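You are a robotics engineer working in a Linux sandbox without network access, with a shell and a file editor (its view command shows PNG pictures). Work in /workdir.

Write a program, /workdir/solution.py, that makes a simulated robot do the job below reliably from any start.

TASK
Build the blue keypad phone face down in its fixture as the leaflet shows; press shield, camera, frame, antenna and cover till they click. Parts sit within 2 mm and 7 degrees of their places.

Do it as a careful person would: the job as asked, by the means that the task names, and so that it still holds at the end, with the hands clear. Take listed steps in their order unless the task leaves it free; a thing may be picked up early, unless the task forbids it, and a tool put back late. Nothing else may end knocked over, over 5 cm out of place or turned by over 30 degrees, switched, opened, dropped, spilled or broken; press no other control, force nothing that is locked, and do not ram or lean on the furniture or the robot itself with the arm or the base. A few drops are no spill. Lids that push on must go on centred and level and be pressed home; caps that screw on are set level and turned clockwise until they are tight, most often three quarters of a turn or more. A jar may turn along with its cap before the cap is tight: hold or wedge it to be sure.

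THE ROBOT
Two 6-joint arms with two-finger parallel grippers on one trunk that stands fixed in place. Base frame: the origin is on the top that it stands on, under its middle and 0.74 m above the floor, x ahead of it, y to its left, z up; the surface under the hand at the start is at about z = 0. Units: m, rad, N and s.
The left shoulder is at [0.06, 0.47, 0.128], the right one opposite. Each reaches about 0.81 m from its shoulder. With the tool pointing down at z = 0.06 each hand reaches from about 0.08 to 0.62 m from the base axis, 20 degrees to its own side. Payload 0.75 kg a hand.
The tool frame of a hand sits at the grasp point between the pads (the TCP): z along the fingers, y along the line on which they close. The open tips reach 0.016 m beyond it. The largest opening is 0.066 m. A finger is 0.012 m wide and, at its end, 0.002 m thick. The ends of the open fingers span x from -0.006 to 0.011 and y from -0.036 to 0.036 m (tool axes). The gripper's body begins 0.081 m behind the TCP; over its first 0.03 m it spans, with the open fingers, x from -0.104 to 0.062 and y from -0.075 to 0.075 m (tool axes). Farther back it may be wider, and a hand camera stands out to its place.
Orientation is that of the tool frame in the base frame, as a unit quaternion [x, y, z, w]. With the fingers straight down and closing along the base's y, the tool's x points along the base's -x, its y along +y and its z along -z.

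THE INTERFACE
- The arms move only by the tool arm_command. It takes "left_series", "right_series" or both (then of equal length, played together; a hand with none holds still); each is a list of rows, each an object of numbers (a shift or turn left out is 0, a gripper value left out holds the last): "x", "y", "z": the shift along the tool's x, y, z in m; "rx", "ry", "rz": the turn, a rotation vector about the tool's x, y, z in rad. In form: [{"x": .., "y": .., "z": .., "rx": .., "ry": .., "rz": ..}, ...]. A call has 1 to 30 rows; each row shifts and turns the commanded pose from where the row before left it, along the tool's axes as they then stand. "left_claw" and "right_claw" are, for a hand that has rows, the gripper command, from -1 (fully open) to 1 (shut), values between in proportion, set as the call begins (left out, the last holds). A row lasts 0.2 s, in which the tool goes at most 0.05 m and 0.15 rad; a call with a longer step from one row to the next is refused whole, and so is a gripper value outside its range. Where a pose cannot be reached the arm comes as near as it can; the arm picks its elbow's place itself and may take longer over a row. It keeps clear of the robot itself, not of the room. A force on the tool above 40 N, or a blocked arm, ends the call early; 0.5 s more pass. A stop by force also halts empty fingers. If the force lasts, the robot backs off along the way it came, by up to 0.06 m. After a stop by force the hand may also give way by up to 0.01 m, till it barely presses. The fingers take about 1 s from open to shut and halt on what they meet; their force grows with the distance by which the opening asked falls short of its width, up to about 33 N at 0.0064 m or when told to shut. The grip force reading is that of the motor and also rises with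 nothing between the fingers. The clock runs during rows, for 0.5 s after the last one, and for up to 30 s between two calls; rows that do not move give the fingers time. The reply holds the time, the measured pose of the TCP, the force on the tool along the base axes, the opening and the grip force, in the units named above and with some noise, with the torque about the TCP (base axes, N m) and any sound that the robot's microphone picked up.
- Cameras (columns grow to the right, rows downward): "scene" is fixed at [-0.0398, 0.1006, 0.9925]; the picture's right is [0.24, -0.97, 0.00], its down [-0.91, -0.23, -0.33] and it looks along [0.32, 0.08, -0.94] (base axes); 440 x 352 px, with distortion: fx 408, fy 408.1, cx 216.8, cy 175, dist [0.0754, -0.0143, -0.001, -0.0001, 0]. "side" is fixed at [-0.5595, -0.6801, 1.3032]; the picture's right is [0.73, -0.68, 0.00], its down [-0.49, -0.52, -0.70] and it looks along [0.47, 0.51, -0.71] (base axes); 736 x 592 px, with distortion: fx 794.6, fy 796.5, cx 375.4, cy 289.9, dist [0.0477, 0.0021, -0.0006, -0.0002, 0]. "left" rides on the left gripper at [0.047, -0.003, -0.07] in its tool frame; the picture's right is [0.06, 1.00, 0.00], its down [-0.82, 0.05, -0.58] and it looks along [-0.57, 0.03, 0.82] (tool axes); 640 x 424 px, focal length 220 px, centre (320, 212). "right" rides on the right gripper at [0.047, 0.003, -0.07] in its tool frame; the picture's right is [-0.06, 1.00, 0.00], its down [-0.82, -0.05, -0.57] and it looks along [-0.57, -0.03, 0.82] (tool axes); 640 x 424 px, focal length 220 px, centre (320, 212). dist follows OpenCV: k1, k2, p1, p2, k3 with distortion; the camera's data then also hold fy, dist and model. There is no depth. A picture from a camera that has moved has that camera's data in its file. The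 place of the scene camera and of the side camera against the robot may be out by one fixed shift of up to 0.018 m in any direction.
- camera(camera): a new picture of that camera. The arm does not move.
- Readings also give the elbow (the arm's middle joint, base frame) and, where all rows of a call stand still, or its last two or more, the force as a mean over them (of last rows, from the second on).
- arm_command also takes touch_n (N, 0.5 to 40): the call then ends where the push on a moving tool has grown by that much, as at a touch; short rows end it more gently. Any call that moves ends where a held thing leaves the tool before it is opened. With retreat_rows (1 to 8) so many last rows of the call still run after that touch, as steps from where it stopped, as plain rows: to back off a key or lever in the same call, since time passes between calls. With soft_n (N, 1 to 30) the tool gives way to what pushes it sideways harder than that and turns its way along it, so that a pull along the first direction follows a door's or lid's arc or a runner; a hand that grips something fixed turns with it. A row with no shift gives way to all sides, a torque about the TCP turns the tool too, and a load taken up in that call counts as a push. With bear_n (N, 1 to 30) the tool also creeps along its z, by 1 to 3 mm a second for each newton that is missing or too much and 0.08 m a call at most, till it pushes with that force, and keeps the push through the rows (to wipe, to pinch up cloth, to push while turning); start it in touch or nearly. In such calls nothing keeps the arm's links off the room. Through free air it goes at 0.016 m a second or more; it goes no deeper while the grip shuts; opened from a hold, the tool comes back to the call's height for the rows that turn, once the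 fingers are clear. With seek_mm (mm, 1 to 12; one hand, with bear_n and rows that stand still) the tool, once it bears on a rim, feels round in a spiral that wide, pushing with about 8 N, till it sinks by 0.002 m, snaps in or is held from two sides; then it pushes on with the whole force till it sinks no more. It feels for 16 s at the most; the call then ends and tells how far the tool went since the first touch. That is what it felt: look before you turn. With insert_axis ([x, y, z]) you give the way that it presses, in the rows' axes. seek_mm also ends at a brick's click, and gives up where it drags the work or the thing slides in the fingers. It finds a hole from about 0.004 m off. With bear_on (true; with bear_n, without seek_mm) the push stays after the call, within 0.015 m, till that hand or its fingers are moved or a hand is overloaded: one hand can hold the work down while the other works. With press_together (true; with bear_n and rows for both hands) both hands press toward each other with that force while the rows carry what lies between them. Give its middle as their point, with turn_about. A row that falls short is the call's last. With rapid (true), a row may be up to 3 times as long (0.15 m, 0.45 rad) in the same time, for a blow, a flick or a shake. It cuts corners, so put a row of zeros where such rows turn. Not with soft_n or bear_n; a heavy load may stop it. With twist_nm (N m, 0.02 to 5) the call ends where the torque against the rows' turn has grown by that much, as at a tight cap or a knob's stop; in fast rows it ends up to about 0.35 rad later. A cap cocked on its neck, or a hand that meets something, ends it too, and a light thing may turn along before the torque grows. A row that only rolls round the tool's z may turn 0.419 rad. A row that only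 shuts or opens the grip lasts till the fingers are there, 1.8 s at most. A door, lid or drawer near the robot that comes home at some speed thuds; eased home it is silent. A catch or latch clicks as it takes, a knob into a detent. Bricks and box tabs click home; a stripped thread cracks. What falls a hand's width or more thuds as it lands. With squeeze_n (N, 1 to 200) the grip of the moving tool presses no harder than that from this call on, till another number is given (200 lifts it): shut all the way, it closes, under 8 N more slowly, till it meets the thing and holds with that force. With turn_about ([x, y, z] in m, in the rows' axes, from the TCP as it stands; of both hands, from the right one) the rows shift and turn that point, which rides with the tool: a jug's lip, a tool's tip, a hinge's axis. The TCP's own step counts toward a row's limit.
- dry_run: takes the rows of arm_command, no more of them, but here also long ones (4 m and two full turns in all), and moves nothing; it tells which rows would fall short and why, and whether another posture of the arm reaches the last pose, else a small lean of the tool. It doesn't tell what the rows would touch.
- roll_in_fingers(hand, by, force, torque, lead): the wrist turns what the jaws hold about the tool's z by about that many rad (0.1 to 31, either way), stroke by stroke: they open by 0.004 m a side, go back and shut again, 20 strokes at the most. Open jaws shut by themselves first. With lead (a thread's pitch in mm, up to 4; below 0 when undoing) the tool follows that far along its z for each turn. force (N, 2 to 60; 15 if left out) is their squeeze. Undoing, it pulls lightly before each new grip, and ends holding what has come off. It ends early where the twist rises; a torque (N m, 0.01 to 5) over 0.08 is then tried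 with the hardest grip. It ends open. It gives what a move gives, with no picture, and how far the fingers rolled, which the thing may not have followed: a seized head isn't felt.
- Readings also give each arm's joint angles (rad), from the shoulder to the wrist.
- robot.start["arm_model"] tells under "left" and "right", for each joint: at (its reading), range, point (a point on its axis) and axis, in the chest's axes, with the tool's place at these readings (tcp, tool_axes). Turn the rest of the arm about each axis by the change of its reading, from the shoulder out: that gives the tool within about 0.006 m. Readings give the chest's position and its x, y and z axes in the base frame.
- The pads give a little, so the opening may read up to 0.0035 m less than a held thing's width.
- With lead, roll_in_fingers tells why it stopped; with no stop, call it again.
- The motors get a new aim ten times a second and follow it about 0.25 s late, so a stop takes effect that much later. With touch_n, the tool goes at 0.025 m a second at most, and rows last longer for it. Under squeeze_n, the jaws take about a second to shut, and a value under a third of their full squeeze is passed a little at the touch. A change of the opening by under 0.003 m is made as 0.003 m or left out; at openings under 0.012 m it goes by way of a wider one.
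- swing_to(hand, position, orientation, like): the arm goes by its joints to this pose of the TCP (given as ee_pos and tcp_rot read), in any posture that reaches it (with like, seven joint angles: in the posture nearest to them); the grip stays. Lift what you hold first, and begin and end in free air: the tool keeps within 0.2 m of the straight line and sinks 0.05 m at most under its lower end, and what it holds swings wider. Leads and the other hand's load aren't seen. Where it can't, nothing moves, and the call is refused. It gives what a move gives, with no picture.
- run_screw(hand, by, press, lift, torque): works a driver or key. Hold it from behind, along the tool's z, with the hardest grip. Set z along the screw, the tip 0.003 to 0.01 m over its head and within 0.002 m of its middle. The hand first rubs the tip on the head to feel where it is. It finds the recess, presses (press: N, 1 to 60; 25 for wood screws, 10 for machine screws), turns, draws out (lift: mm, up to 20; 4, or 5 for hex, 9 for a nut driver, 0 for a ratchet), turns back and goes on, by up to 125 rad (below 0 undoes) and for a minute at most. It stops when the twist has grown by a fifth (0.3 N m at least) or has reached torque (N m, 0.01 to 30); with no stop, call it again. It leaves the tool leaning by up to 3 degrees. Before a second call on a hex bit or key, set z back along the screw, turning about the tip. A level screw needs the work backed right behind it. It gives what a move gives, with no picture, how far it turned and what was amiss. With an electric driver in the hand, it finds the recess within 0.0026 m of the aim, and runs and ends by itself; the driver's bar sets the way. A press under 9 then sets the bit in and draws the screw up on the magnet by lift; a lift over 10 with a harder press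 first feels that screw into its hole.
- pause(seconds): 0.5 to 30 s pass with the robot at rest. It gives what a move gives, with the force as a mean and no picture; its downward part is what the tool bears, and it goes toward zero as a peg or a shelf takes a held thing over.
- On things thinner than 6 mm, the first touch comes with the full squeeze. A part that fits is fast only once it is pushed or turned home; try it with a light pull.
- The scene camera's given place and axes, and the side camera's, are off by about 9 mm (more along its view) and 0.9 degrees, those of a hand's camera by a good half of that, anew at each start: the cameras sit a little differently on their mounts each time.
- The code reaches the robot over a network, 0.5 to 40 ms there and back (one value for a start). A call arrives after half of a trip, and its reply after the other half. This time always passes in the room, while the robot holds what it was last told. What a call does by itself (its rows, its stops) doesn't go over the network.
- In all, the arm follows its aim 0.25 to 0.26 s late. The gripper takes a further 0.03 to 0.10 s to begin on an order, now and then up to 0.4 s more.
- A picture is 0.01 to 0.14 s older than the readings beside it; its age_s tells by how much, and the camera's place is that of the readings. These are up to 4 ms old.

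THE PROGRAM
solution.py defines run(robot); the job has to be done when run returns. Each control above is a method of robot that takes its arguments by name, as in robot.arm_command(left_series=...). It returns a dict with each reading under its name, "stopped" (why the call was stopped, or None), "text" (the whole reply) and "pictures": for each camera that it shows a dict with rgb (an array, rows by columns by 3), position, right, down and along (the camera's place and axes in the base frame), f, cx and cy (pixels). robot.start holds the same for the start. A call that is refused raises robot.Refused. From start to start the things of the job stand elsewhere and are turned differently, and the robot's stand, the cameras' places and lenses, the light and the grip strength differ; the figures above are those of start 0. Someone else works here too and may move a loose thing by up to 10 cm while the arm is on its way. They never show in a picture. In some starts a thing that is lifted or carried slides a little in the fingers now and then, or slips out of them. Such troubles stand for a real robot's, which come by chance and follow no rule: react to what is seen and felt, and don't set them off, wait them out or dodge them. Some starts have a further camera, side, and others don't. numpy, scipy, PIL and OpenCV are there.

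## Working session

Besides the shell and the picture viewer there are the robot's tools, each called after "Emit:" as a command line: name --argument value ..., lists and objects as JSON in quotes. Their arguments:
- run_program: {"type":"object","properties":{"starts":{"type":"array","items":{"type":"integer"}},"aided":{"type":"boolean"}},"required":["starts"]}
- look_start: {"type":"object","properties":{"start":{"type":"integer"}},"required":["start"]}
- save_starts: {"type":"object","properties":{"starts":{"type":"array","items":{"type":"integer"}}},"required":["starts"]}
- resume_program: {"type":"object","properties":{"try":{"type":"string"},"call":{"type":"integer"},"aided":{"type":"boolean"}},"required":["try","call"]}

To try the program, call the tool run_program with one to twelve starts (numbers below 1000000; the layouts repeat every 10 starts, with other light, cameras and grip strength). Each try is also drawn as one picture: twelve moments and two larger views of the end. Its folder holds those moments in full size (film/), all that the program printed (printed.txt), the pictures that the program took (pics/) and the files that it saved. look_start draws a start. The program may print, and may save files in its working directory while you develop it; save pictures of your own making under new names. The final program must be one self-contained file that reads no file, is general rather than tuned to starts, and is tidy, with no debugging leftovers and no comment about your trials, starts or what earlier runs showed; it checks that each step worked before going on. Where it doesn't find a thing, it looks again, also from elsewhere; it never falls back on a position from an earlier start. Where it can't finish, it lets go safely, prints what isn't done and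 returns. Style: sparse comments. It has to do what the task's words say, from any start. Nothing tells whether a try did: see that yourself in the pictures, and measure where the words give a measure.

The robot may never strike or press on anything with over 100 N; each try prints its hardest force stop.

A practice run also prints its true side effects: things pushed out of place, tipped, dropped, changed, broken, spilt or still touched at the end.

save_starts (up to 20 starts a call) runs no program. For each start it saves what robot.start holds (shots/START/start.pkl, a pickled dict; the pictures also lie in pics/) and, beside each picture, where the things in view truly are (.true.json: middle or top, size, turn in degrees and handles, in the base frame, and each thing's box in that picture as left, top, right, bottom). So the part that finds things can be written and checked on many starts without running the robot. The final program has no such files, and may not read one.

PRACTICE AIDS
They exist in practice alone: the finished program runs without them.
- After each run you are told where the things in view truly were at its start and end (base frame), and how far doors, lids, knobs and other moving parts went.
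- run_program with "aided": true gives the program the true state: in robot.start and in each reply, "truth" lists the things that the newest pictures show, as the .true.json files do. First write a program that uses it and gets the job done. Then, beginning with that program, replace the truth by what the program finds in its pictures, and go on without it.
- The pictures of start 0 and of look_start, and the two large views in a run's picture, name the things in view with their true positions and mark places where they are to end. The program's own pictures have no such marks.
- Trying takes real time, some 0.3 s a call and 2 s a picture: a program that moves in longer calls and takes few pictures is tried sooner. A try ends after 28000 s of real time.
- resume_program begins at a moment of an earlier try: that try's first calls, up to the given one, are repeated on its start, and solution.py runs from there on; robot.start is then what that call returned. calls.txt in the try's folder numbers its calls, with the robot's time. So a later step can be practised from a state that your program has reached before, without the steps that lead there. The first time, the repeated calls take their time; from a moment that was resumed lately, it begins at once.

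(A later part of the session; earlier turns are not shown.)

View /workdir/v/a.png

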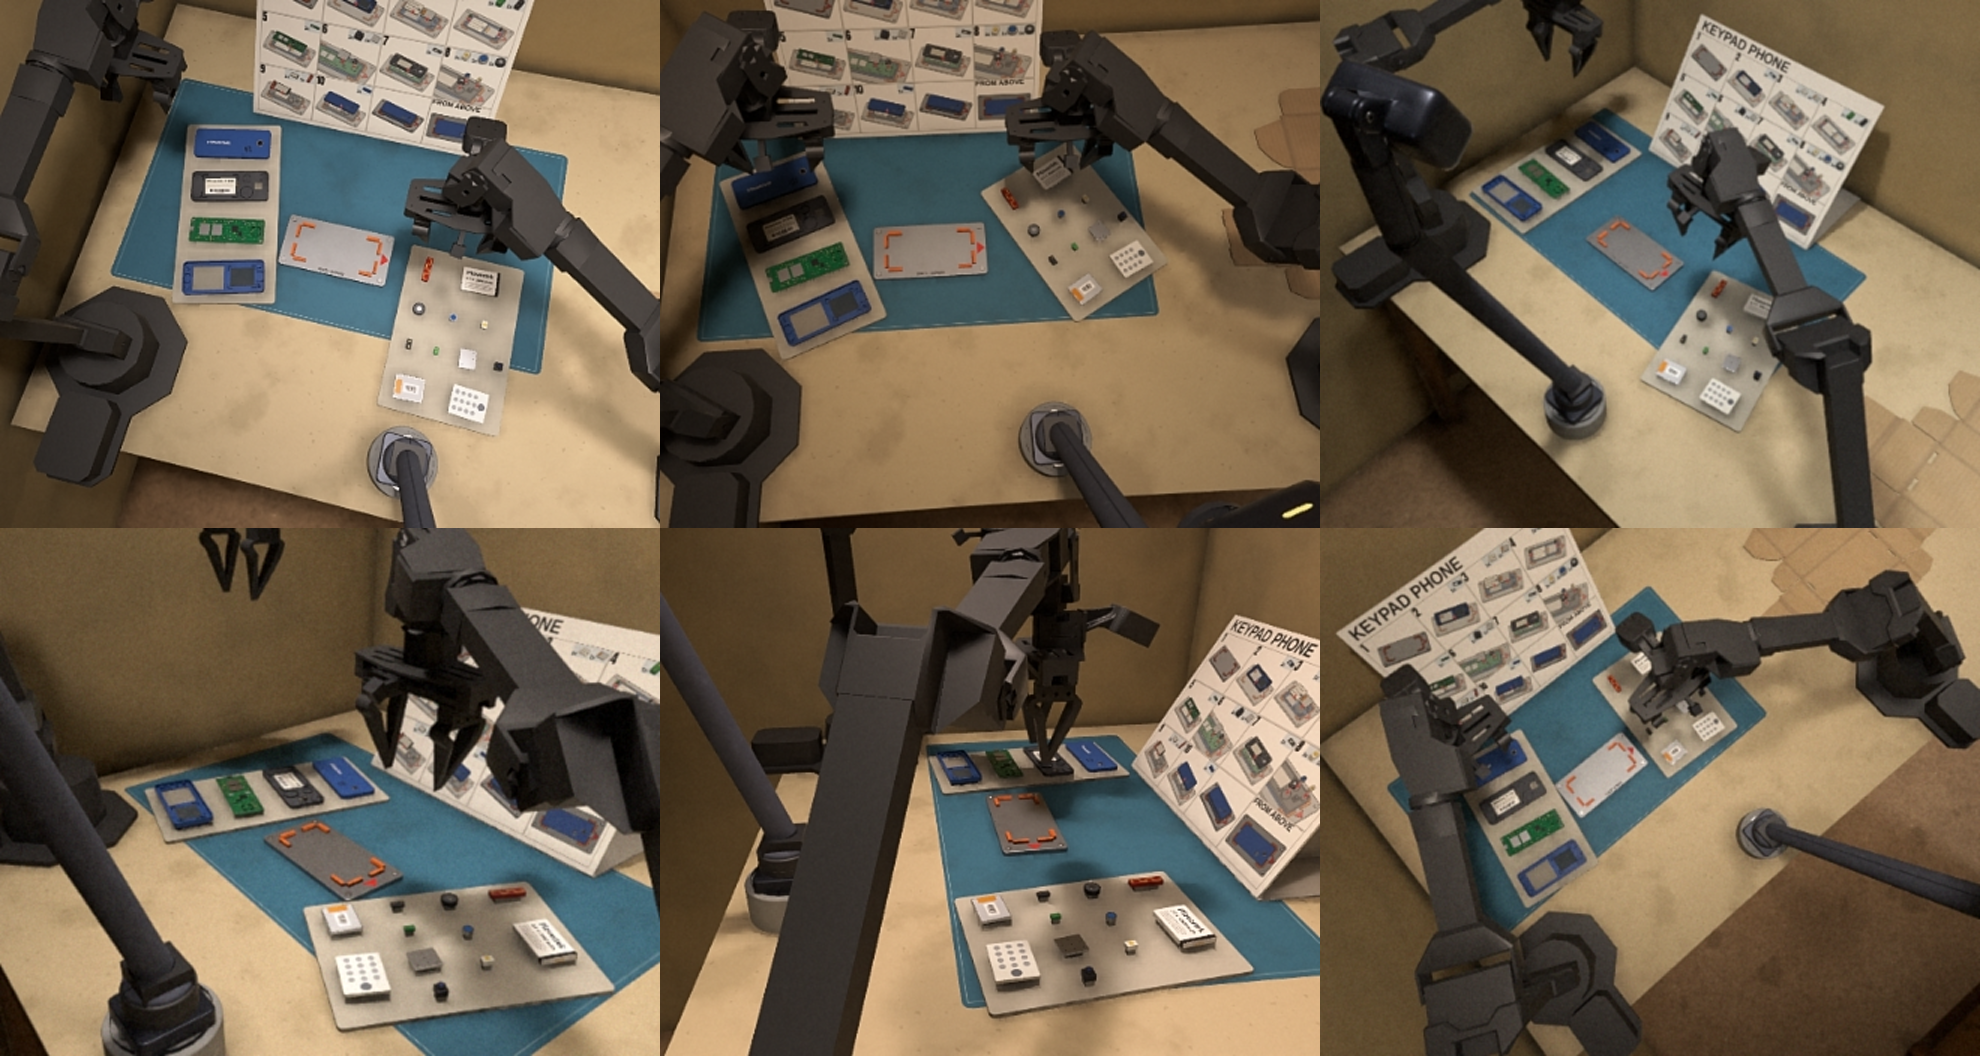

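View /workdir/v/b.png

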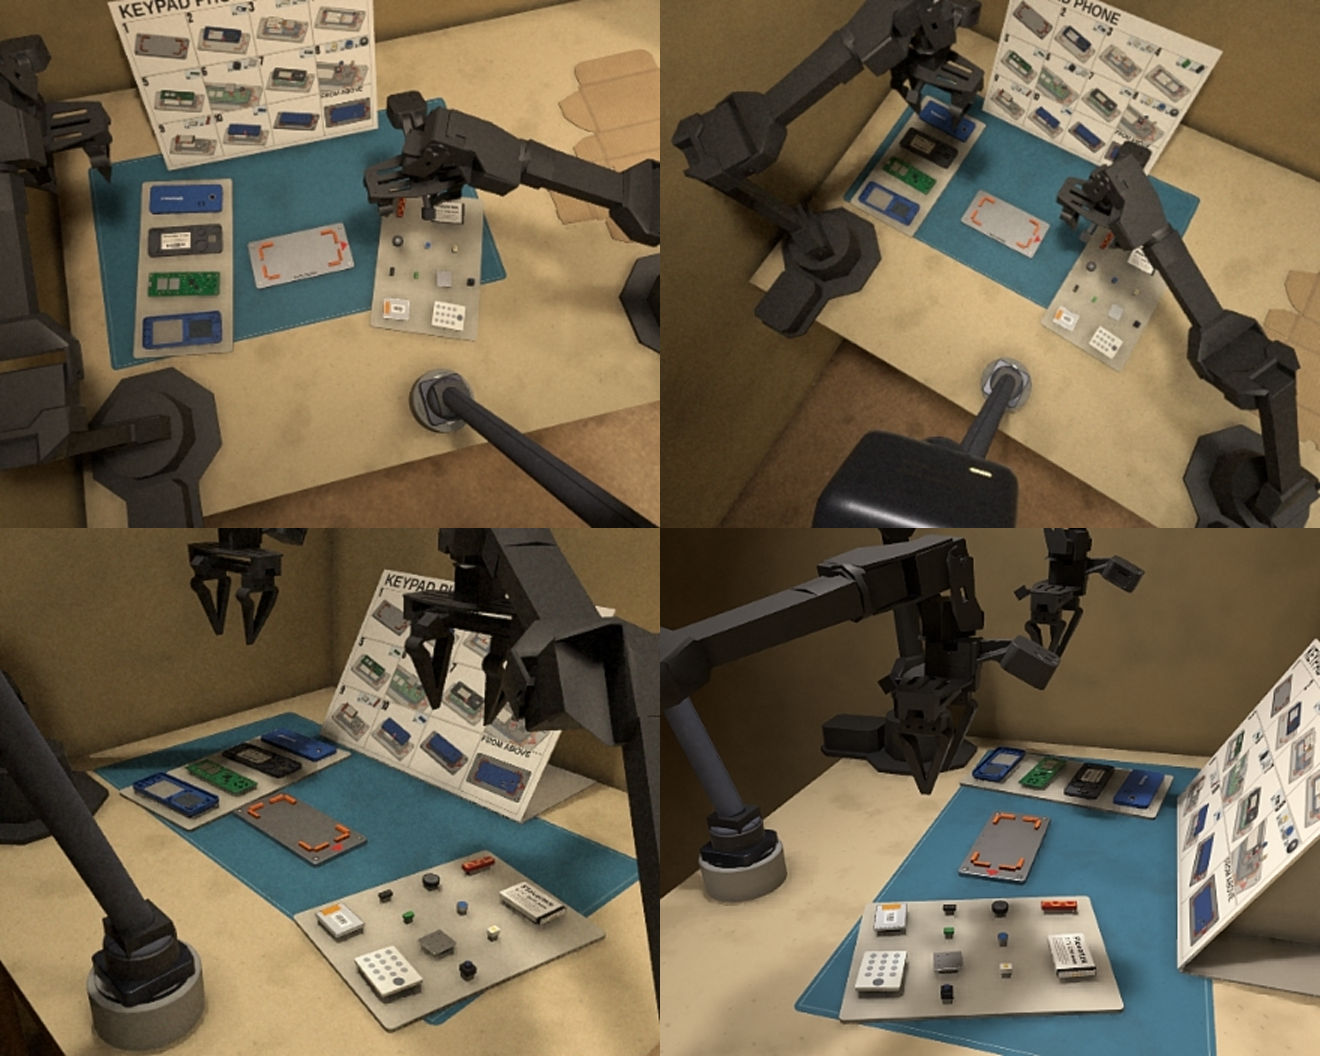

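```bash
cd /workdir; python3 -c "
import json,glob,pickle
for s in range(20):
    T={}
    for f in glob.glob(f'shots/{s}/pics/*.true.json'):
        for t in json.load(open(f))['things']: T[t['name']]=t
    d=pickle.load(open(f'shots/{s}/start.pkl','rb'))
    print('start',s,list(d['pictures']), d['arm_model']['left']['point'][0], d['arm_model']['right']['point'][0])
    if s<11:
      for n,t in sorted(T.items()): print('   ',n,t['centre'],t['size'],t['yaw'],t['foot_top_z'], {k:v for k,v in t.items() if k not in ('name','centre','size','yaw','foot_top_z','box','tilt')})
"
```

```text
start 0 ['scene', 'right', 'left', 'side'] [0.06, 0.47, -0.048] [0.06, -0.47, -0.048]
    antenna block [0.308, 0.015, 0.016] [0.011, 0.042, 0.006] -94.0 [0.013, 0.019] {}
    back cover [0.462, 0.396, 0.011] [0.134, 0.056, 0.01] -78.0 [0.006, 0.016] {}
    camera module [0.175, -0.121, 0.018] [0.012, 0.012, 0.011] -91.0 [0.013, 0.024] {}
    display module [0.109, 0.008, 0.015] [0.044, 0.036, 0.004] -88.0 [0.013, 0.017] {}
    earpiece [0.178, 0.021, 0.015] [0.008, 0.016, 0.004] -91.0 [0.013, 0.017] {}
    front shell [0.216, 0.339, 0.018] [0.134, 0.056, 0.01] -75.0 [0.013, 0.023] {}
    green main board [0.298, 0.358, 0.015] [0.126, 0.044, 0.004] -79.0 [0.013, 0.017] {}
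    inner frame [0.38, 0.377, 0.011] [0.134, 0.056, 0.01] -76.0 [0.006, 0.016] {}
    key sheet [0.108, -0.084, 0.016] [0.055, 0.045, 0.005] -94.0 [0.013, 0.018] {}
    microphone [0.177, -0.023, 0.015] [0.007, 0.012, 0.004] -91.0 [0.013, 0.017] {}
    parts board [0.211, -0.045, 0.007] [0.19, 0.276, 0.013] -91.0 [0.0, 0.013] {}
    ringer speaker [0.238, 0.016, 0.016] [0.02, 0.02, 0.006] -91.0 [0.013, 0.019] {}
    shield can [0.176, -0.073, 0.015] [0.026, 0.03, 0.003] -87.0 [0.013, 0.016] {}
    torch lamp [0.236, -0.09, 0.016] [0.008, 0.012, 0.006] -91.0 [0.013, 0.019] {}
    vibration motor [0.237, -0.04, 0.016] [0.012, 0.012, 0.005] -91.0 [0.013, 0.018] {}
    white battery [0.306, -0.073, 0.016] [0.06, 0.04, 0.007] -88.0 [0.013, 0.02] {}
start 1 ['scene', 'right', 'left', 'side'] [0.06, 0.47, -0.048] [0.06, -0.47, -0.048]
    antenna block [0.393, 0.033, 0.016] [0.011, 0.042, 0.006] -63.0 [0.013, 0.019] {}
    back cover [0.446, 0.425, 0.011] [0.134, 0.056, 0.01] -70.0 [0.006, 0.016] {}
    camera module [0.349, -0.152, 0.018] [0.012, 0.012, 0.011] -60.0 [0.013, 0.024] {}
    display module [0.226, -0.075, 0.015] [0.044, 0.036, 0.004] -57.0 [0.013, 0.017] {}
    earpiece [0.278, -0.029, 0.015] [0.008, 0.016, 0.004] -60.0 [0.013, 0.017] {}
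    front shell [0.211, 0.334, 0.018] [0.134, 0.056, 0.01] -67.0 [0.013, 0.023] {}
    green main board [0.289, 0.365, 0.015] [0.126, 0.044, 0.004] -71.0 [0.013, 0.017] {}
    inner frame [0.367, 0.395, 0.011] [0.134, 0.056, 0.01] -68.0 [0.006, 0.016] {}
    key sheet [0.272, -0.154, 0.016] [0.055, 0.045, 0.005] -63.0 [0.013, 0.018] {}
    microphone [0.3, -0.067, 0.015] [0.007, 0.012, 0.004] -60.0 [0.013, 0.017] {}
    parts board [0.34, -0.069, 0.007] [0.19, 0.276, 0.013] -60.0 [0.0, 0.013] {}
    ringer speaker [0.332, -0.002, 0.016] [0.02, 0.02, 0.006] -60.0 [0.013, 0.019] {}
    shield can [0.325, -0.11, 0.015] [0.026, 0.03, 0.003] -56.0 [0.013, 0.016] {}
    torch lamp [0.385, -0.094, 0.016] [0.008, 0.012, 0.006] -60.0 [0.013, 0.019] {}
    vibration motor [0.36, -0.051, 0.016] [0.012, 0.012, 0.005] -60.0 [0.013, 0.018] {}
    white battery [0.437, -0.043, 0.016] [0.06, 0.04, 0.007] -57.0 [0.013, 0.02] {}
start 2 ['scene', 'right', 'left', 'side'] [0.06, 0.47, -0.048] [0.06, -0.47, -0.048]
    antenna block [0.349, -0.012, 0.016] [0.011, 0.042, 0.006] -80.0 [0.013, 0.019] {}
    back cover [0.483, 0.439, 0.011] [0.134, 0.056, 0.01] -92.0 [0.006, 0.016] {}
    camera module [0.254, -0.176, 0.018] [0.012, 0.012, 0.011] -77.0 [0.013, 0.024] {}
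    display module [0.159, -0.067, 0.015] [0.044, 0.036, 0.004] -74.0 [0.013, 0.017] {}
    earpiece [0.222, -0.038, 0.015] [0.008, 0.016, 0.004] -77.0 [0.013, 0.017] {}
    front shell [0.231, 0.444, 0.018] [0.134, 0.056, 0.01] -89.0 [0.013, 0.023] {}
    green main board [0.315, 0.442, 0.015] [0.126, 0.044, 0.004] -93.0 [0.013, 0.017] {}
    inner frame [0.399, 0.441, 0.011] [0.134, 0.056, 0.01] -90.0 [0.006, 0.016] {}
    key sheet [0.18, -0.156, 0.016] [0.055, 0.045, 0.005] -80.0 [0.013, 0.018] {}
    microphone [0.232, -0.081, 0.015] [0.007, 0.012, 0.004] -77.0 [0.013, 0.017] {}
    parts board [0.27, -0.094, 0.007] [0.19, 0.276, 0.013] -77.0 [0.0, 0.013] {}
    ringer speaker [0.281, -0.028, 0.016] [0.02, 0.02, 0.006] -77.0 [0.013, 0.019] {}
    shield can [0.243, -0.129, 0.015] [0.026, 0.03, 0.003] -73.0 [0.013, 0.016] {}
    torch lamp [0.305, -0.131, 0.016] [0.008, 0.012, 0.006] -77.0 [0.013, 0.019] {}
    vibration motor [0.294, -0.083, 0.016] [0.012, 0.012, 0.005] -77.0 [0.013, 0.018] {}
    white battery [0.369, -0.098, 0.016] [0.06, 0.04, 0.007] -74.0 [0.013, 0.02] {}
start 3 ['scene', 'right', 'left', 'side'] [0.06, 0.47, -0.048] [0.06, -0.47, -0.048]
    antenna block [0.413, -0.031, 0.016] [0.011, 0.042, 0.006] -119.0 [0.013, 0.019] {}
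    back cover [0.463, 0.338, 0.011] [0.134, 0.056, 0.01] -106.0 [0.006, 0.016] {}
    camera module [0.236, -0.098, 0.018] [0.012, 0.012, 0.011] -116.0 [0.013, 0.024] {}
    display module [0.231, 0.047, 0.015] [0.044, 0.036, 0.004] -113.0 [0.013, 0.017] {}
    earpiece [0.298, 0.03, 0.015] [0.008, 0.016, 0.004] -116.0 [0.013, 0.017] {}
    front shell [0.22, 0.403, 0.018] [0.134, 0.056, 0.01] -103.0 [0.013, 0.023] {}
    green main board [0.301, 0.381, 0.015] [0.126, 0.044, 0.004] -107.0 [0.013, 0.017] {}
    inner frame [0.382, 0.359, 0.011] [0.134, 0.056, 0.01] -104.0 [0.006, 0.016] {}
    key sheet [0.19, -0.036, 0.016] [0.055, 0.045, 0.005] -119.0 [0.013, 0.018] {}
    microphone [0.279, -0.01, 0.015] [0.007, 0.012, 0.004] -116.0 [0.013, 0.017] {}
    parts board [0.3, -0.045, 0.007] [0.19, 0.276, 0.013] -116.0 [0.0, 0.013] {}
    ringer speaker [0.35, 0.0, 0.016] [0.02, 0.02, 0.006] -116.0 [0.013, 0.019] {}
    shield can [0.257, -0.055, 0.015] [0.026, 0.03, 0.003] -112.0 [0.013, 0.016] {}
    torch lamp [0.304, -0.096, 0.016] [0.008, 0.012, 0.006] -116.0 [0.013, 0.019] {}
    vibration motor [0.326, -0.051, 0.016] [0.012, 0.012, 0.005] -116.0 [0.013, 0.018] {}
    white battery [0.375, -0.11, 0.016] [0.06, 0.04, 0.007] -113.0 [0.013, 0.02] {}
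start 4 ['scene', 'right', 'left', 'side'] [0.06, 0.47, -0.048] [0.06, -0.47, -0.048]
    antenna block [0.423, -0.029, 0.016] [0.011, 0.042, 0.006] -88.0 [0.013, 0.019] {}
    back cover [0.482, 0.395, 0.011] [0.134, 0.056, 0.01] -86.0 [0.006, 0.016] {}
    camera module [0.306, -0.178, 0.018] [0.012, 0.012, 0.011] -85.0 [0.013, 0.024] {}
    display module [0.227, -0.057, 0.015] [0.044, 0.036, 0.004] -82.0 [0.013, 0.017] {}
    earpiece [0.293, -0.037, 0.015] [0.008, 0.016, 0.004] -85.0 [0.013, 0.017] {}
    front shell [0.231, 0.371, 0.018] [0.134, 0.056, 0.01] -83.0 [0.013, 0.023] {}
    green main board [0.315, 0.379, 0.015] [0.126, 0.044, 0.004] -87.0 [0.013, 0.017] {}
    inner frame [0.398, 0.387, 0.011] [0.134, 0.056, 0.01] -84.0 [0.006, 0.016] {}
    key sheet [0.235, -0.149, 0.016] [0.055, 0.045, 0.005] -88.0 [0.013, 0.018] {}
    microphone [0.297, -0.081, 0.015] [0.007, 0.012, 0.004] -85.0 [0.013, 0.017] {}
    parts board [0.333, -0.099, 0.007] [0.19, 0.276, 0.013] -85.0 [0.0, 0.013] {}
    ringer speaker [0.353, -0.035, 0.016] [0.02, 0.02, 0.006] -85.0 [0.013, 0.019] {}
    shield can [0.302, -0.13, 0.015] [0.026, 0.03, 0.003] -81.0 [0.013, 0.016] {}
    torch lamp [0.363, -0.141, 0.016] [0.008, 0.012, 0.006] -85.0 [0.013, 0.019] {}
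    vibration motor [0.359, -0.091, 0.016] [0.012, 0.012, 0.005] -85.0 [0.013, 0.018] {}
    white battery [0.431, -0.117, 0.016] [0.06, 0.04, 0.007] -82.0 [0.013, 0.02] {}
start 5 ['scene', 'right', 'left', 'side'] [0.06, 0.47, -0.048] [0.06, -0.47, -0.048]
    antenna block [0.444, 0.022, 0.016] [0.011, 0.042, 0.006] -96.0 [0.013, 0.019] {}
    back cover [0.471, 0.329, 0.011] [0.134, 0.056, 0.01] -100.0 [0.006, 0.016] {}
    camera module [0.306, -0.108, 0.018] [0.012, 0.012, 0.011] -93.0 [0.013, 0.024] {}
    display module [0.246, 0.024, 0.015] [0.044, 0.036, 0.004] -90.0 [0.013, 0.017] {}
    earpiece [0.314, 0.034, 0.015] [0.008, 0.016, 0.004] -93.0 [0.013, 0.017] {}
    front shell [0.222, 0.368, 0.018] [0.134, 0.056, 0.01] -97.0 [0.013, 0.023] {}
    green main board [0.305, 0.355, 0.015] [0.126, 0.044, 0.004] -101.0 [0.013, 0.017] {}
    inner frame [0.388, 0.342, 0.011] [0.134, 0.056, 0.01] -98.0 [0.006, 0.016] {}
    key sheet [0.24, -0.068, 0.016] [0.055, 0.045, 0.005] -96.0 [0.013, 0.018] {}
    microphone [0.312, -0.01, 0.015] [0.007, 0.012, 0.004] -93.0 [0.013, 0.017] {}
    parts board [0.345, -0.034, 0.007] [0.19, 0.276, 0.013] -93.0 [0.0, 0.013] {}
    ringer speaker [0.374, 0.026, 0.016] [0.02, 0.02, 0.006] -93.0 [0.013, 0.019] {}
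    shield can [0.309, -0.06, 0.015] [0.026, 0.03, 0.003] -89.0 [0.013, 0.016] {}
    torch lamp [0.368, -0.08, 0.016] [0.008, 0.012, 0.006] -93.0 [0.013, 0.019] {}
    vibration motor [0.371, -0.03, 0.016] [0.012, 0.012, 0.005] -93.0 [0.013, 0.018] {}
    white battery [0.439, -0.066, 0.016] [0.06, 0.04, 0.007] -90.0 [0.013, 0.02] {}
start 6 ['scene', 'right', 'left', 'side'] [0.06, 0.47, -0.048] [0.06, -0.47, -0.048]
    antenna block [0.357, -0.036, 0.016] [0.011, 0.042, 0.006] -114.0 [0.013, 0.019] {}
    back cover [0.467, 0.355, 0.011] [0.134, 0.056, 0.01] -101.0 [0.006, 0.016] {}
    camera module [0.186, -0.117, 0.018] [0.012, 0.012, 0.011] -111.0 [0.013, 0.024] {}
    display module [0.169, 0.027, 0.015] [0.044, 0.036, 0.004] -108.0 [0.013, 0.017] {}
    earpiece [0.238, 0.016, 0.015] [0.008, 0.016, 0.004] -111.0 [0.013, 0.017] {}
    front shell [0.219, 0.4, 0.018] [0.134, 0.056, 0.01] -98.0 [0.013, 0.023] {}
    green main board [0.302, 0.385, 0.015] [0.126, 0.044, 0.004] -102.0 [0.013, 0.017] {}
    inner frame [0.384, 0.37, 0.011] [0.134, 0.056, 0.01] -99.0 [0.006, 0.016] {}
    key sheet [0.136, -0.058, 0.016] [0.055, 0.045, 0.005] -114.0 [0.013, 0.018] {}
    microphone [0.221, -0.025, 0.015] [0.007, 0.012, 0.004] -111.0 [0.013, 0.017] {}
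    parts board [0.245, -0.058, 0.007] [0.19, 0.276, 0.013] -111.0 [0.0, 0.013] {}
    ringer speaker [0.292, -0.01, 0.016] [0.02, 0.02, 0.006] -111.0 [0.013, 0.019] {}
    shield can [0.203, -0.072, 0.015] [0.026, 0.03, 0.003] -107.0 [0.013, 0.016] {}
    torch lamp [0.253, -0.109, 0.016] [0.008, 0.012, 0.006] -111.0 [0.013, 0.019] {}
    vibration motor [0.271, -0.062, 0.016] [0.012, 0.012, 0.005] -111.0 [0.013, 0.018] {}
    white battery [0.325, -0.117, 0.016] [0.06, 0.04, 0.007] -108.0 [0.013, 0.02] {}
start 7 ['scene', 'right', 'left', 'side'] [0.06, 0.47, -0.048] [0.06, -0.47, -0.048]
    antenna block [0.377, -0.047, 0.016] [0.011, 0.042, 0.006] -96.0 [0.013, 0.019] {}
    back cover [0.472, 0.418, 0.011] [0.134, 0.056, 0.01] -92.0 [0.006, 0.016] {}
    camera module [0.24, -0.178, 0.018] [0.012, 0.012, 0.011] -93.0 [0.013, 0.024] {}
    display module [0.179, -0.046, 0.015] [0.044, 0.036, 0.004] -90.0 [0.013, 0.017] {}
    earpiece [0.248, -0.036, 0.015] [0.008, 0.016, 0.004] -93.0 [0.013, 0.017] {}
    front shell [0.22, 0.421, 0.018] [0.134, 0.056, 0.01] -89.0 [0.013, 0.023] {}
    green main board [0.304, 0.42, 0.015] [0.126, 0.044, 0.004] -93.0 [0.013, 0.017] {}
    inner frame [0.388, 0.419, 0.011] [0.134, 0.056, 0.01] -90.0 [0.006, 0.016] {}
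    key sheet [0.174, -0.138, 0.016] [0.055, 0.045, 0.005] -96.0 [0.013, 0.018] {}
    microphone [0.245, -0.08, 0.015] [0.007, 0.012, 0.004] -93.0 [0.013, 0.017] {}
    parts board [0.278, -0.104, 0.007] [0.19, 0.276, 0.013] -93.0 [0.0, 0.013] {}
    ringer speaker [0.307, -0.043, 0.016] [0.02, 0.02, 0.006] -93.0 [0.013, 0.019] {}
    shield can [0.243, -0.13, 0.015] [0.026, 0.03, 0.003] -89.0 [0.013, 0.016] {}
    torch lamp [0.302, -0.149, 0.016] [0.008, 0.012, 0.006] -93.0 [0.013, 0.019] {}
    vibration motor [0.304, -0.099, 0.016] [0.012, 0.012, 0.005] -93.0 [0.013, 0.018] {}
    white battery [0.373, -0.135, 0.016] [0.06, 0.04, 0.007] -90.0 [0.013, 0.02] {}
start 8 ['scene', 'right', 'left', 'side'] [0.06, 0.47, -0.048] [0.06, -0.47, -0.048]
    antenna block [0.404, -0.06, 0.016] [0.011, 0.042, 0.006] -104.0 [0.013, 0.019] {}
    back cover [0.475, 0.375, 0.011] [0.134, 0.056, 0.01] -84.0 [0.006, 0.016] {}
    camera module [0.249, -0.17, 0.018] [0.012, 0.012, 0.011] -101.0 [0.013, 0.024] {}
    display module [0.207, -0.031, 0.015] [0.044, 0.036, 0.004] -98.0 [0.013, 0.017] {}
    earpiece [0.277, -0.031, 0.015] [0.008, 0.016, 0.004] -101.0 [0.013, 0.017] {}
    front shell [0.225, 0.344, 0.018] [0.134, 0.056, 0.01] -81.0 [0.013, 0.023] {}
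    green main board [0.308, 0.354, 0.015] [0.126, 0.044, 0.004] -85.0 [0.013, 0.017] {}
    inner frame [0.391, 0.364, 0.011] [0.134, 0.056, 0.01] -82.0 [0.006, 0.016] {}
    key sheet [0.189, -0.121, 0.016] [0.055, 0.045, 0.005] -104.0 [0.013, 0.018] {}
    microphone [0.268, -0.074, 0.015] [0.007, 0.012, 0.004] -101.0 [0.013, 0.017] {}
    parts board [0.297, -0.102, 0.007] [0.19, 0.276, 0.013] -101.0 [0.0, 0.013] {}
    ringer speaker [0.335, -0.046, 0.016] [0.02, 0.02, 0.006] -101.0 [0.013, 0.019] {}
    shield can [0.258, -0.123, 0.015] [0.026, 0.03, 0.003] -97.0 [0.013, 0.016] {}
    torch lamp [0.314, -0.15, 0.016] [0.008, 0.012, 0.006] -101.0 [0.013, 0.019] {}
    vibration motor [0.324, -0.101, 0.016] [0.012, 0.012, 0.005] -101.0 [0.013, 0.018] {}
    white battery [0.386, -0.147, 0.016] [0.06, 0.04, 0.007] -98.0 [0.013, 0.02] {}
start 9 ['scene', 'right', 'left', 'side'] [0.06, 0.47, -0.048] [0.06, -0.47, -0.048]
    antenna block [0.409, 0.026, 0.016] [0.011, 0.042, 0.006] -75.0 [0.013, 0.019] {}
    back cover [0.479, 0.393, 0.011] [0.134, 0.056, 0.01] -99.0 [0.006, 0.016] {}
    camera module [0.329, -0.145, 0.018] [0.012, 0.012, 0.011] -72.0 [0.013, 0.024] {}
    display module [0.224, -0.045, 0.015] [0.044, 0.036, 0.004] -69.0 [0.013, 0.017] {}
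    earpiece [0.284, -0.01, 0.015] [0.008, 0.016, 0.004] -72.0 [0.013, 0.017] {}
    front shell [0.229, 0.43, 0.018] [0.134, 0.056, 0.01] -96.0 [0.013, 0.023] {}
    green main board [0.312, 0.418, 0.015] [0.126, 0.044, 0.004] -100.0 [0.013, 0.017] {}
    inner frame [0.396, 0.405, 0.011] [0.134, 0.056, 0.01] -97.0 [0.006, 0.016] {}
    key sheet [0.253, -0.132, 0.016] [0.055, 0.045, 0.005] -75.0 [0.013, 0.018] {}
    microphone [0.298, -0.052, 0.015] [0.007, 0.012, 0.004] -72.0 [0.013, 0.017] {}
    parts board [0.337, -0.062, 0.007] [0.19, 0.276, 0.013] -72.0 [0.0, 0.013] {}
    ringer speaker [0.343, 0.005, 0.016] [0.02, 0.02, 0.006] -72.0 [0.013, 0.019] {}
    shield can [0.314, -0.1, 0.015] [0.026, 0.03, 0.003] -68.0 [0.013, 0.016] {}
    torch lamp [0.376, -0.096, 0.016] [0.008, 0.012, 0.006] -72.0 [0.013, 0.019] {}
    vibration motor [0.36, -0.049, 0.016] [0.012, 0.012, 0.005] -72.0 [0.013, 0.018] {}
    white battery [0.437, -0.057, 0.016] [0.06, 0.04, 0.007] -69.0 [0.013, 0.02] {}
start 10 ['scene', 'right', 'left', 'side'] [0.06, 0.47, -0.048] [0.06, -0.47, -0.048]
    antenna block [0.308, 0.015, 0.016] [0.011, 0.042, 0.006] -94.0 [0.013, 0.019] {}
    back cover [0.462, 0.396, 0.011] [0.134, 0.056, 0.01] -78.0 [0.006, 0.016] {}
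    camera module [0.175, -0.121, 0.018] [0.012, 0.012, 0.011] -91.0 [0.013, 0.024] {}
    display module [0.109, 0.008, 0.015] [0.044, 0.036, 0.004] -88.0 [0.013, 0.017] {}
    earpiece [0.178, 0.021, 0.015] [0.008, 0.016, 0.004] -91.0 [0.013, 0.017] {}
    front shell [0.216, 0.339, 0.018] [0.134, 0.056, 0.01] -75.0 [0.013, 0.023] {}
    green main board [0.298, 0.358, 0.015] [0.126, 0.044, 0.004] -79.0 [0.013, 0.017] {}
    inner frame [0.38, 0.377, 0.011] [0.134, 0.056, 0.01] -76.0 [0.006, 0.016] {}
    key sheet [0.108, -0.084, 0.016] [0.055, 0.045, 0.005] -94.0 [0.013, 0.018] {}
    microphone [0.177, -0.023, 0.015] [0.007, 0.012, 0.004] -91.0 [0.013, 0.017] {}
    parts board [0.211, -0.045, 0.007] [0.19, 0.276, 0.013] -91.0 [0.0, 0.013] {}
    ringer speaker [0.238, 0.016, 0.016] [0.02, 0.02, 0.006] -91.0 [0.013, 0.019] {}
    shield can [0.176, -0.073, 0.015] [0.026, 0.03, 0.003] -87.0 [0.013, 0.016] {}
    torch lamp [0.236, -0.09, 0.016] [0.008, 0.012, 0.006] -91.0 [0.013, 0.019] {}
    vibration motor [0.237, -0.04, 0.016] [0.012, 0.012, 0.005] -91.0 [0.013, 0.018] {}
    white battery [0.306, -0.073, 0.016] [0.06, 0.04, 0.007] -88.0 [0.013, 0.02] {}
start 11 ['scene', 'right', 'left', 'side'] [0.06, 0.47, -0.048] [0.06, -0.47, -0.048]
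start 12 ['scene', 'right', 'left', 'side'] [0.06, 0.47, -0.048] [0.06, -0.47, -0.048]
start 13 ['scene', 'right', 'left', 'side'] [0.06, 0.47, -0.048] [0.06, -0.47, -0.048]
start 14 ['scene', 'right', 'left', 'side'] [0.06, 0.47, -0.048] [0.06, -0.47, -0.048]
start 15 ['scene', 'right', 'left', 'side'] [0.06, 0.47, -0.048] [0.06, -0.47, -0.048]
start 16 ['scene', 'right', 'left', 'side'] [0.06, 0.47, -0.048] [0.06, -0.47, -0.048]
start 17 ['scene', 'right', 'left', 'side'] [0.06, 0.47, -0.048] [0.06, -0.47, -0.048]
start 18 ['scene', 'right', 'left', 'side'] [0.06, 0.47, -0.048] [0.06, -0.47, -0.048]
start 19 ['scene', 'right', 'left', 'side'] [0.06, 0.47, -0.048] [0.06, -0.47, -0.048]
```

```bash
cd /workdir; cat > geo.py <<'E'
import numpy as np, cv2, pickle, json, glob
def ray(p,uv):
    uv=np.array(uv,float).reshape(-1,2)
    K=np.array([[p['f'],0,p['cx']],[0,p.get('fy',p['f']),p['cy']],[0,0,1]])
    n=cv2.undistortPoints(uv[:,None],K,np.array(p.get('dist',[0]*5),float))[:,0]
    return n[:,:1]*np.array(p['right'])+n[:,1:]*np.array(p['down'])+np.array(p['along'])
def hit(p,uv,z):
    d=ray(p,uv);o=np.array(p['position'])
    return o+d*((z-o[2])/d[:,2:])
def tri(pa,a,pb,b):
    A=np.zeros((3,3));B=np.zeros(3)
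    for p,u in((pa,a),(pb,b)):
        d=ray(p,u)[0];d/=np.linalg.norm(d);M=np.eye(3)-np.outer(d,d);A+=M;B+=M@np.array(p['position'])
    return np.linalg.solve(A,B)
def start(s): return pickle.load(open(f'/workdir/shots/{s}/start.pkl','rb'))
E
python3 -c "
from geo import *
d=start(0)['pictures']
print(hit(d['scene'],[(169,75),(333,102)],0))
print(hit(d['side'],[(404,230),(537,308)],0))
print(ray(d['side'],[(453,106),(600,187)]))
for z in (.18,.2,.22,.24,.26): print(hit(d['side'],[(453,106),(600,187)],z))
cv2.imwrite('v/a.png',cv2.resize(d['side']['rgb'][90:330,390:620,::-1],None,fx=4,fy=4,interpolation=cv2.INTER_CUBIC))
cv2.imwrite('v/b.png',cv2.resize(d['right']['rgb'][:,:,::-1],None,fx=2.5,fy=2.5,interpolation=cv2.INTER_CUBIC))
"
```

```text
[[ 0.55908308  0.38704963  0.        ]
 [ 0.58360379 -0.07214737  0.        ]]
[[ 0.49847395  0.3593939   0.        ]
 [ 0.53330622 -0.03181852  0.        ]]
[[ 0.65798689  0.56794389 -0.55400989]
 [ 0.74376311  0.38967472 -0.62502607]]
[[0.77450304 0.47134981 0.18      ]
 [0.77707582 0.02016302 0.18      ]]
[[0.75074942 0.45084678 0.2       ]
 [0.75327639 0.00769395 0.2       ]]
[[ 0.72699581  0.43034376  0.22      ]
 [ 0.72947696 -0.00477512  0.22      ]]
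[[ 0.70324219  0.40984074  0.24      ]
 [ 0.70567754 -0.01724419  0.24      ]]
[[ 0.67948858  0.38933771  0.26      ]
 [ 0.68187811 -0.02971326  0.26      ]]
```

View /workdir/v/b.png

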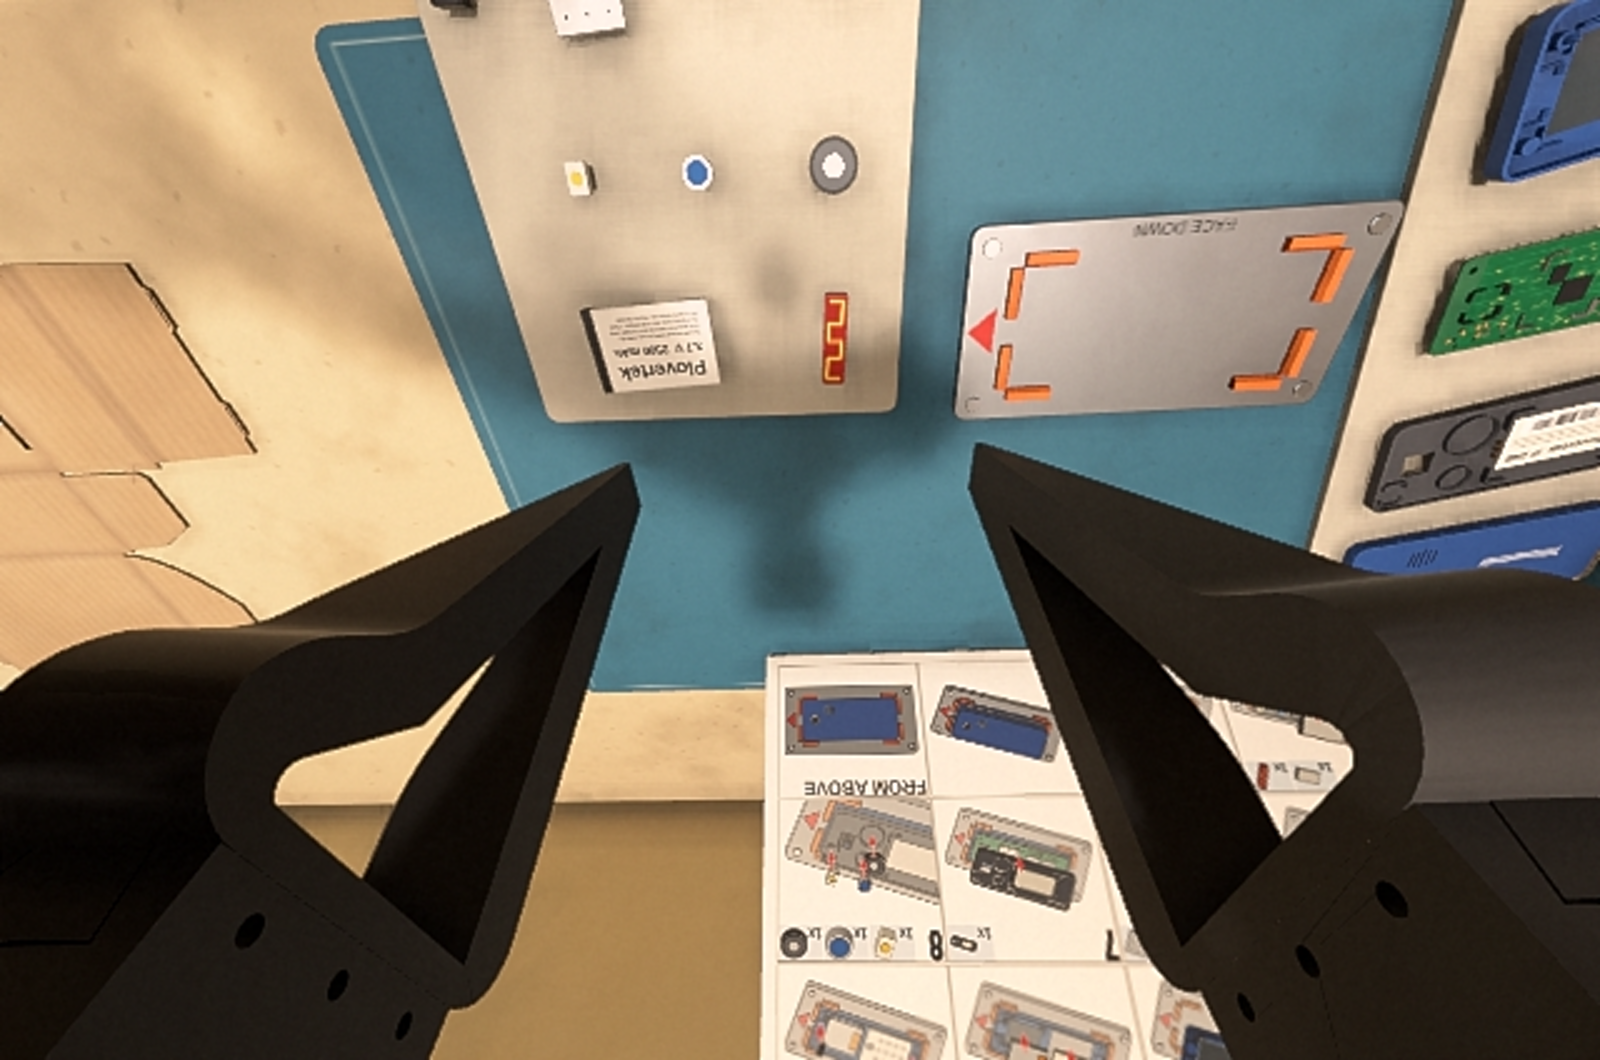

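```bash
cd /workdir; cat > solution.py <<'E'
import numpy as np, pickle, os, sys
from scipy.spatial.transform import Rotation as Rot
def pose(r,h):
    T=np.eye(4);T[:3,:3]=Rot.from_quat(r[h+'_tcp_rot']).as_matrix();T[:3,3]=r[h+'_ee_pos'];return T
def tool(p,yaw=0,pitch=0):
    T=np.eye(4);T[:3,3]=p
    T[:3,:3]=(Rot.from_euler('z',yaw,degrees=True)*Rot.from_euler('y',-pitch,degrees=True)).as_matrix()@np.diag([-1,1,-1]);return T
def rows(A,B,lin=.04,ang=.12):
    rv=Rot.from_matrix(A[:3,:3].T@B[:3,:3]).as_rotvec();d=B[:3,3]-A[:3,3]
    n=int(max(1,np.ceil(np.linalg.norm(d)/lin),np.ceil(np.linalg.norm(rv)/ang)))
    out=[];R=A[:3,:3]
    for i in range(n):
        s=R.T@d/n
        out.append(dict(x=s[0],y=s[1],z=s[2],rx=rv[0]/n,ry=rv[1]/n,rz=rv[2]/n))
        R=R@Rot.from_rotvec(rv/n).as_matrix()
    return out
def run(robot):
    print(os.getcwd(),[a for a in dir(robot) if not a.startswith('_')])
    cmd={h:pose(robot.start,h) for h in('left','right')}
    log=[]
    def go(h,T,**k):
        r=robot.arm_command(**{h+'_series':rows(cmd[h],T)},**k);cmd[h]=T
        M=pose(r,h)
        print(h,r['time'],np.round(T[:3,3],4),np.round((M[:3,3]-T[:3,3])*1000,1),np.round(np.degrees(Rot.from_matrix(M[:3,:3]@T[:3,:3].T).as_rotvec()),2),r['stopped'],r[h+'_force'],list(r['pictures']))
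        return r
    for i in range(3): r=go('right',cmd['right'])
    print(r['text'])
    for i in range(3):
        T=cmd['right'].copy();T[0,3]+=.002;go('right',T)
    for i in range(6):
        T=cmd['right'].copy();T[0,3]-=.002;go('right',T)
    up=np.array([.5,0,.866]);nrm=np.array([-.866,0,.5])
    def view(h,y,s):
        c=np.array([.545-.06*(y-.0),y,0])+up*s+nrm*.15
        T=tool([0,0,0],0,40);T[:3,3]=c-T[:3,:3]@np.array([.047,0,-.07])
        go(h,T);r=robot.camera(camera=h);log.append((h,r))
        return r
    for y,s in[(.03,.09),(.03,.18),(.03,.27),(.13,.27),(.13,.18),(.13,.09)]: r=view('right',y,s)
    print(r['text'])
    go('right',tool([.28,-.1,.2]))
    for y,s in[(.33,.27),(.33,.18),(.33,.09),(.23,.09),(.23,.18),(.23,.27)]: view('left',y,s)
    pickle.dump(log,open('log.pkl','wb'))
E
```

```text
(no output)
```

Emit:
run_program --starts '[0]' --aided true

```text
start 0: the program ran to its end; ended at 25 s after 37 calls; force stops 0; side effects: none; picture: runs/002_start0/film.png
truly, at the start (base frame, m): front shell middle [0.216, 0.339, 0.018], turned -75.0 degrees; green main board middle [0.298, 0.358, 0.015], turned -79.0 degrees; display module middle [0.109, 0.008, 0.015], turned -88.0 degrees; key sheet middle [0.108, -0.084, 0.016], turned -94.0 degrees; earpiece middle [0.178, 0.021, 0.015], turned -91.0 degrees; microphone middle [0.177, -0.023, 0.015], turned -91.0 degrees; ringer speaker middle [0.238, 0.016, 0.016], turned -91.0 degrees; vibration motor middle [0.237, -0.04, 0.016], turned -91.0 degrees; torch lamp middle [0.236, -0.09, 0.016], turned -91.0 degrees; white battery middle [0.306, -0.073, 0.016], turned -88.0 degrees; shield can middle [0.176, -0.073, 0.015], turned -87.0 degrees; camera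 module middle [0.175, -0.121, 0.018], turned -91.0 degrees; inner frame middle [0.38, 0.377, 0.011], turned -76.0 degrees; antenna block middle [0.308, 0.015, 0.016], turned -94.0 degrees; back cover middle [0.462, 0.396, 0.011], turned -78.0 degrees; parts board middle [0.211, -0.045, 0.007], turned -91.0 degrees
truly, at the end (base frame, m): front shell middle [0.216, 0.339, 0.018], turned -75.0 degrees; green main board middle [0.298, 0.358, 0.015], turned -79.0 degrees; display module middle [0.109, 0.008, 0.015], turned -88.0 degrees; key sheet middle [0.108, -0.084, 0.016], turned -94.0 degrees; earpiece middle [0.178, 0.021, 0.015], turned -91.0 degrees; microphone middle [0.177, -0.023, 0.015], turned -91.0 degrees; ringer speaker middle [0.238, 0.016, 0.016], turned -91.0 degrees; vibration motor middle [0.237, -0.04, 0.016], turned -91.0 degrees; torch lamp middle [0.236, -0.09, 0.016], turned -91.0 degrees; white battery middle [0.306, -0.073, 0.016], turned -88.0 degrees; shield can middle [0.176, -0.073, 0.015], turned -87.0 degrees; camera module middle [0.175, -0.121, 0.018], turned -91.0 degrees; inner frame middle [0.38, 0.377, 0.011], turned -76.0 degrees; antenna block middle [0.308, 0.015, 0.016], turned -94.0 degrees; back cover middle [0.462, 0.396, 0.011], turned -78.0 degrees; leaflet middle [0.634, 0.17, 0.133], turned -90.0 degrees
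-8.09, -3.33]
right_ft_torque: [0.07, -0.03, 0.01]
right_gripper_width: 0.0661
right_gripper_force: 0.2
right_joint angles: [1.126, 0.759, 0.0, 0.457, 0.0, 1.95, 1.115]
right_elbow: [0.1671, -0.245, 0.3051]
right joints allow a turn about the tool's z of: [1.92, -4.014]
chest position: [0.0, -0.0, 0.1282]
chest axes: [[1.0, 0.0, 0.0], [0.0, 1.0, 0.0], [0.0, 0.0, 1.0]]
right 2.9 [0.2887 0.0057 0.2069] [-1.9 -0.5  3. ] [0. 0. 0.] None [-4.3, -9.5, -3.5] []
right 3.7 [0.2907 0.0057 0.2069] [-3.2  0.6  2.7] [-0.11 -0.    0.  ] None [-4.3, -8.3, -2.2] []
right 4.4 [0.2927 0.0057 0.2069] [-4.6  0.3  3. ] [-0.11 -0.    0.  ] None [-4.8, -7.8, -2.9] []
right 5.1 [0.2907 0.0057 0.2069] [-1.7  1.3  2.6] [ 0.12 -0.11  0.  ] None [1.6, 3.1, 1.9] []
right 5.8 [0.2887 0.0057 0.2069] [ 0.2  1.5 -3. ] [-0.46  0.11  0.  ] None [2.9, 6.9, 3.3] []
right 6.8 [0.2867 0.0057 0.2069] [ 2.2  1.7 -8. ] [-0.92  0.34  0.  ] None [5.5, 9.1, 2.3] []
right 7.5 [0.2847 0.0057 0.2069] [ 3.9  1.3 -7.8] [-0.8   0.34  0.  ] None [6.3, 11.0, 2.5] []
right 8.2 [0.2827 0.0057 0.2069] [ 5.4  0.9 -8.2] [-0.8   0.34  0.  ] None [5.5, 9.8, 3.5] []
right 8.9 [0.2807 0.0057 0.2069] [ 5.2 -0.4 -8.1] [-0.8   0.34  0.  ] None [6.4, 11.3, 3.3] []
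right 10.0 [0.5393 0.03   0.1295] [-159.4  -17.    48.7] [-0.66 25.29  0.13] None [-1.7, -3.7, 0.4] []
right 10.8 [0.5843 0.03   0.2075] [-203.9  -16.7  -28.7] [-0.55 25.07  0.17] None [-1.8, -2.1, 0.6] []
right 11.5 [0.6293 0.03   0.2854] [-248.8  -16.3 -106. ] [-0.48 24.94  0.32] None [-1.7, -1.1, 0.3] []
right 12.3 [0.6233 0.13   0.2854] [-242.8 -116.5 -106.2] [-0.55 24.94  0.17] None [-1.3, -1.0, 0.0] []
right 13.5 [0.5783 0.13   0.2075] [-267.6 -115.9  -93. ] [-1.8  25.41  0.21] None [4.0, 9.7, 1.1] []
right 14.7 [0.5333 0.13   0.1295] [-294.  -119.8  -64.9] [-1.65 25.05  0.14] None [2.5, 8.0, -0.5] []
taken
right 17.0 [ 0.28 -0.1   0.2 ] [-241.2 -117.9   42.7] [ 0.   23.79  0.23] None [1.5, 3.4, 1.1] []
left 19.0 [0.6113 0.33   0.2854] [-2.3  2.3 -3.1] [0.58 0.85 0.09] None [-5.6, 2.0, -2.6] []
left 20.1 [0.5663 0.33   0.2075] [ 2.5  2.4 -7.6] [0.82 0.99 0.42] None [5.6, -1.8, 0.9] []
left 21.2 [0.5213 0.33   0.1295] [ 2.7  2.9 -4.4] [0.71 0.85 0.38] None [5.4, -1.2, -0.7] []
left 22.4 [0.5273 0.23   0.1295] [-1.3  2.1 -3.5] [ 0.66  0.27 -0.13] None [-3.5, 2.9, 0.0] []
left 23.5 [0.5723 0.23   0.2075] [-4.3 -0.7 -3.4] [ 0.51  0.38 -0.06] None [-4.9, 1.8, -1.0] []
left 24.8 [0.6173 0.23   0.2854] [-2.3 -1.2 -3.3] [0.47 0.38 0.05] None [-7.8, 3.7, -4.4] []
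```

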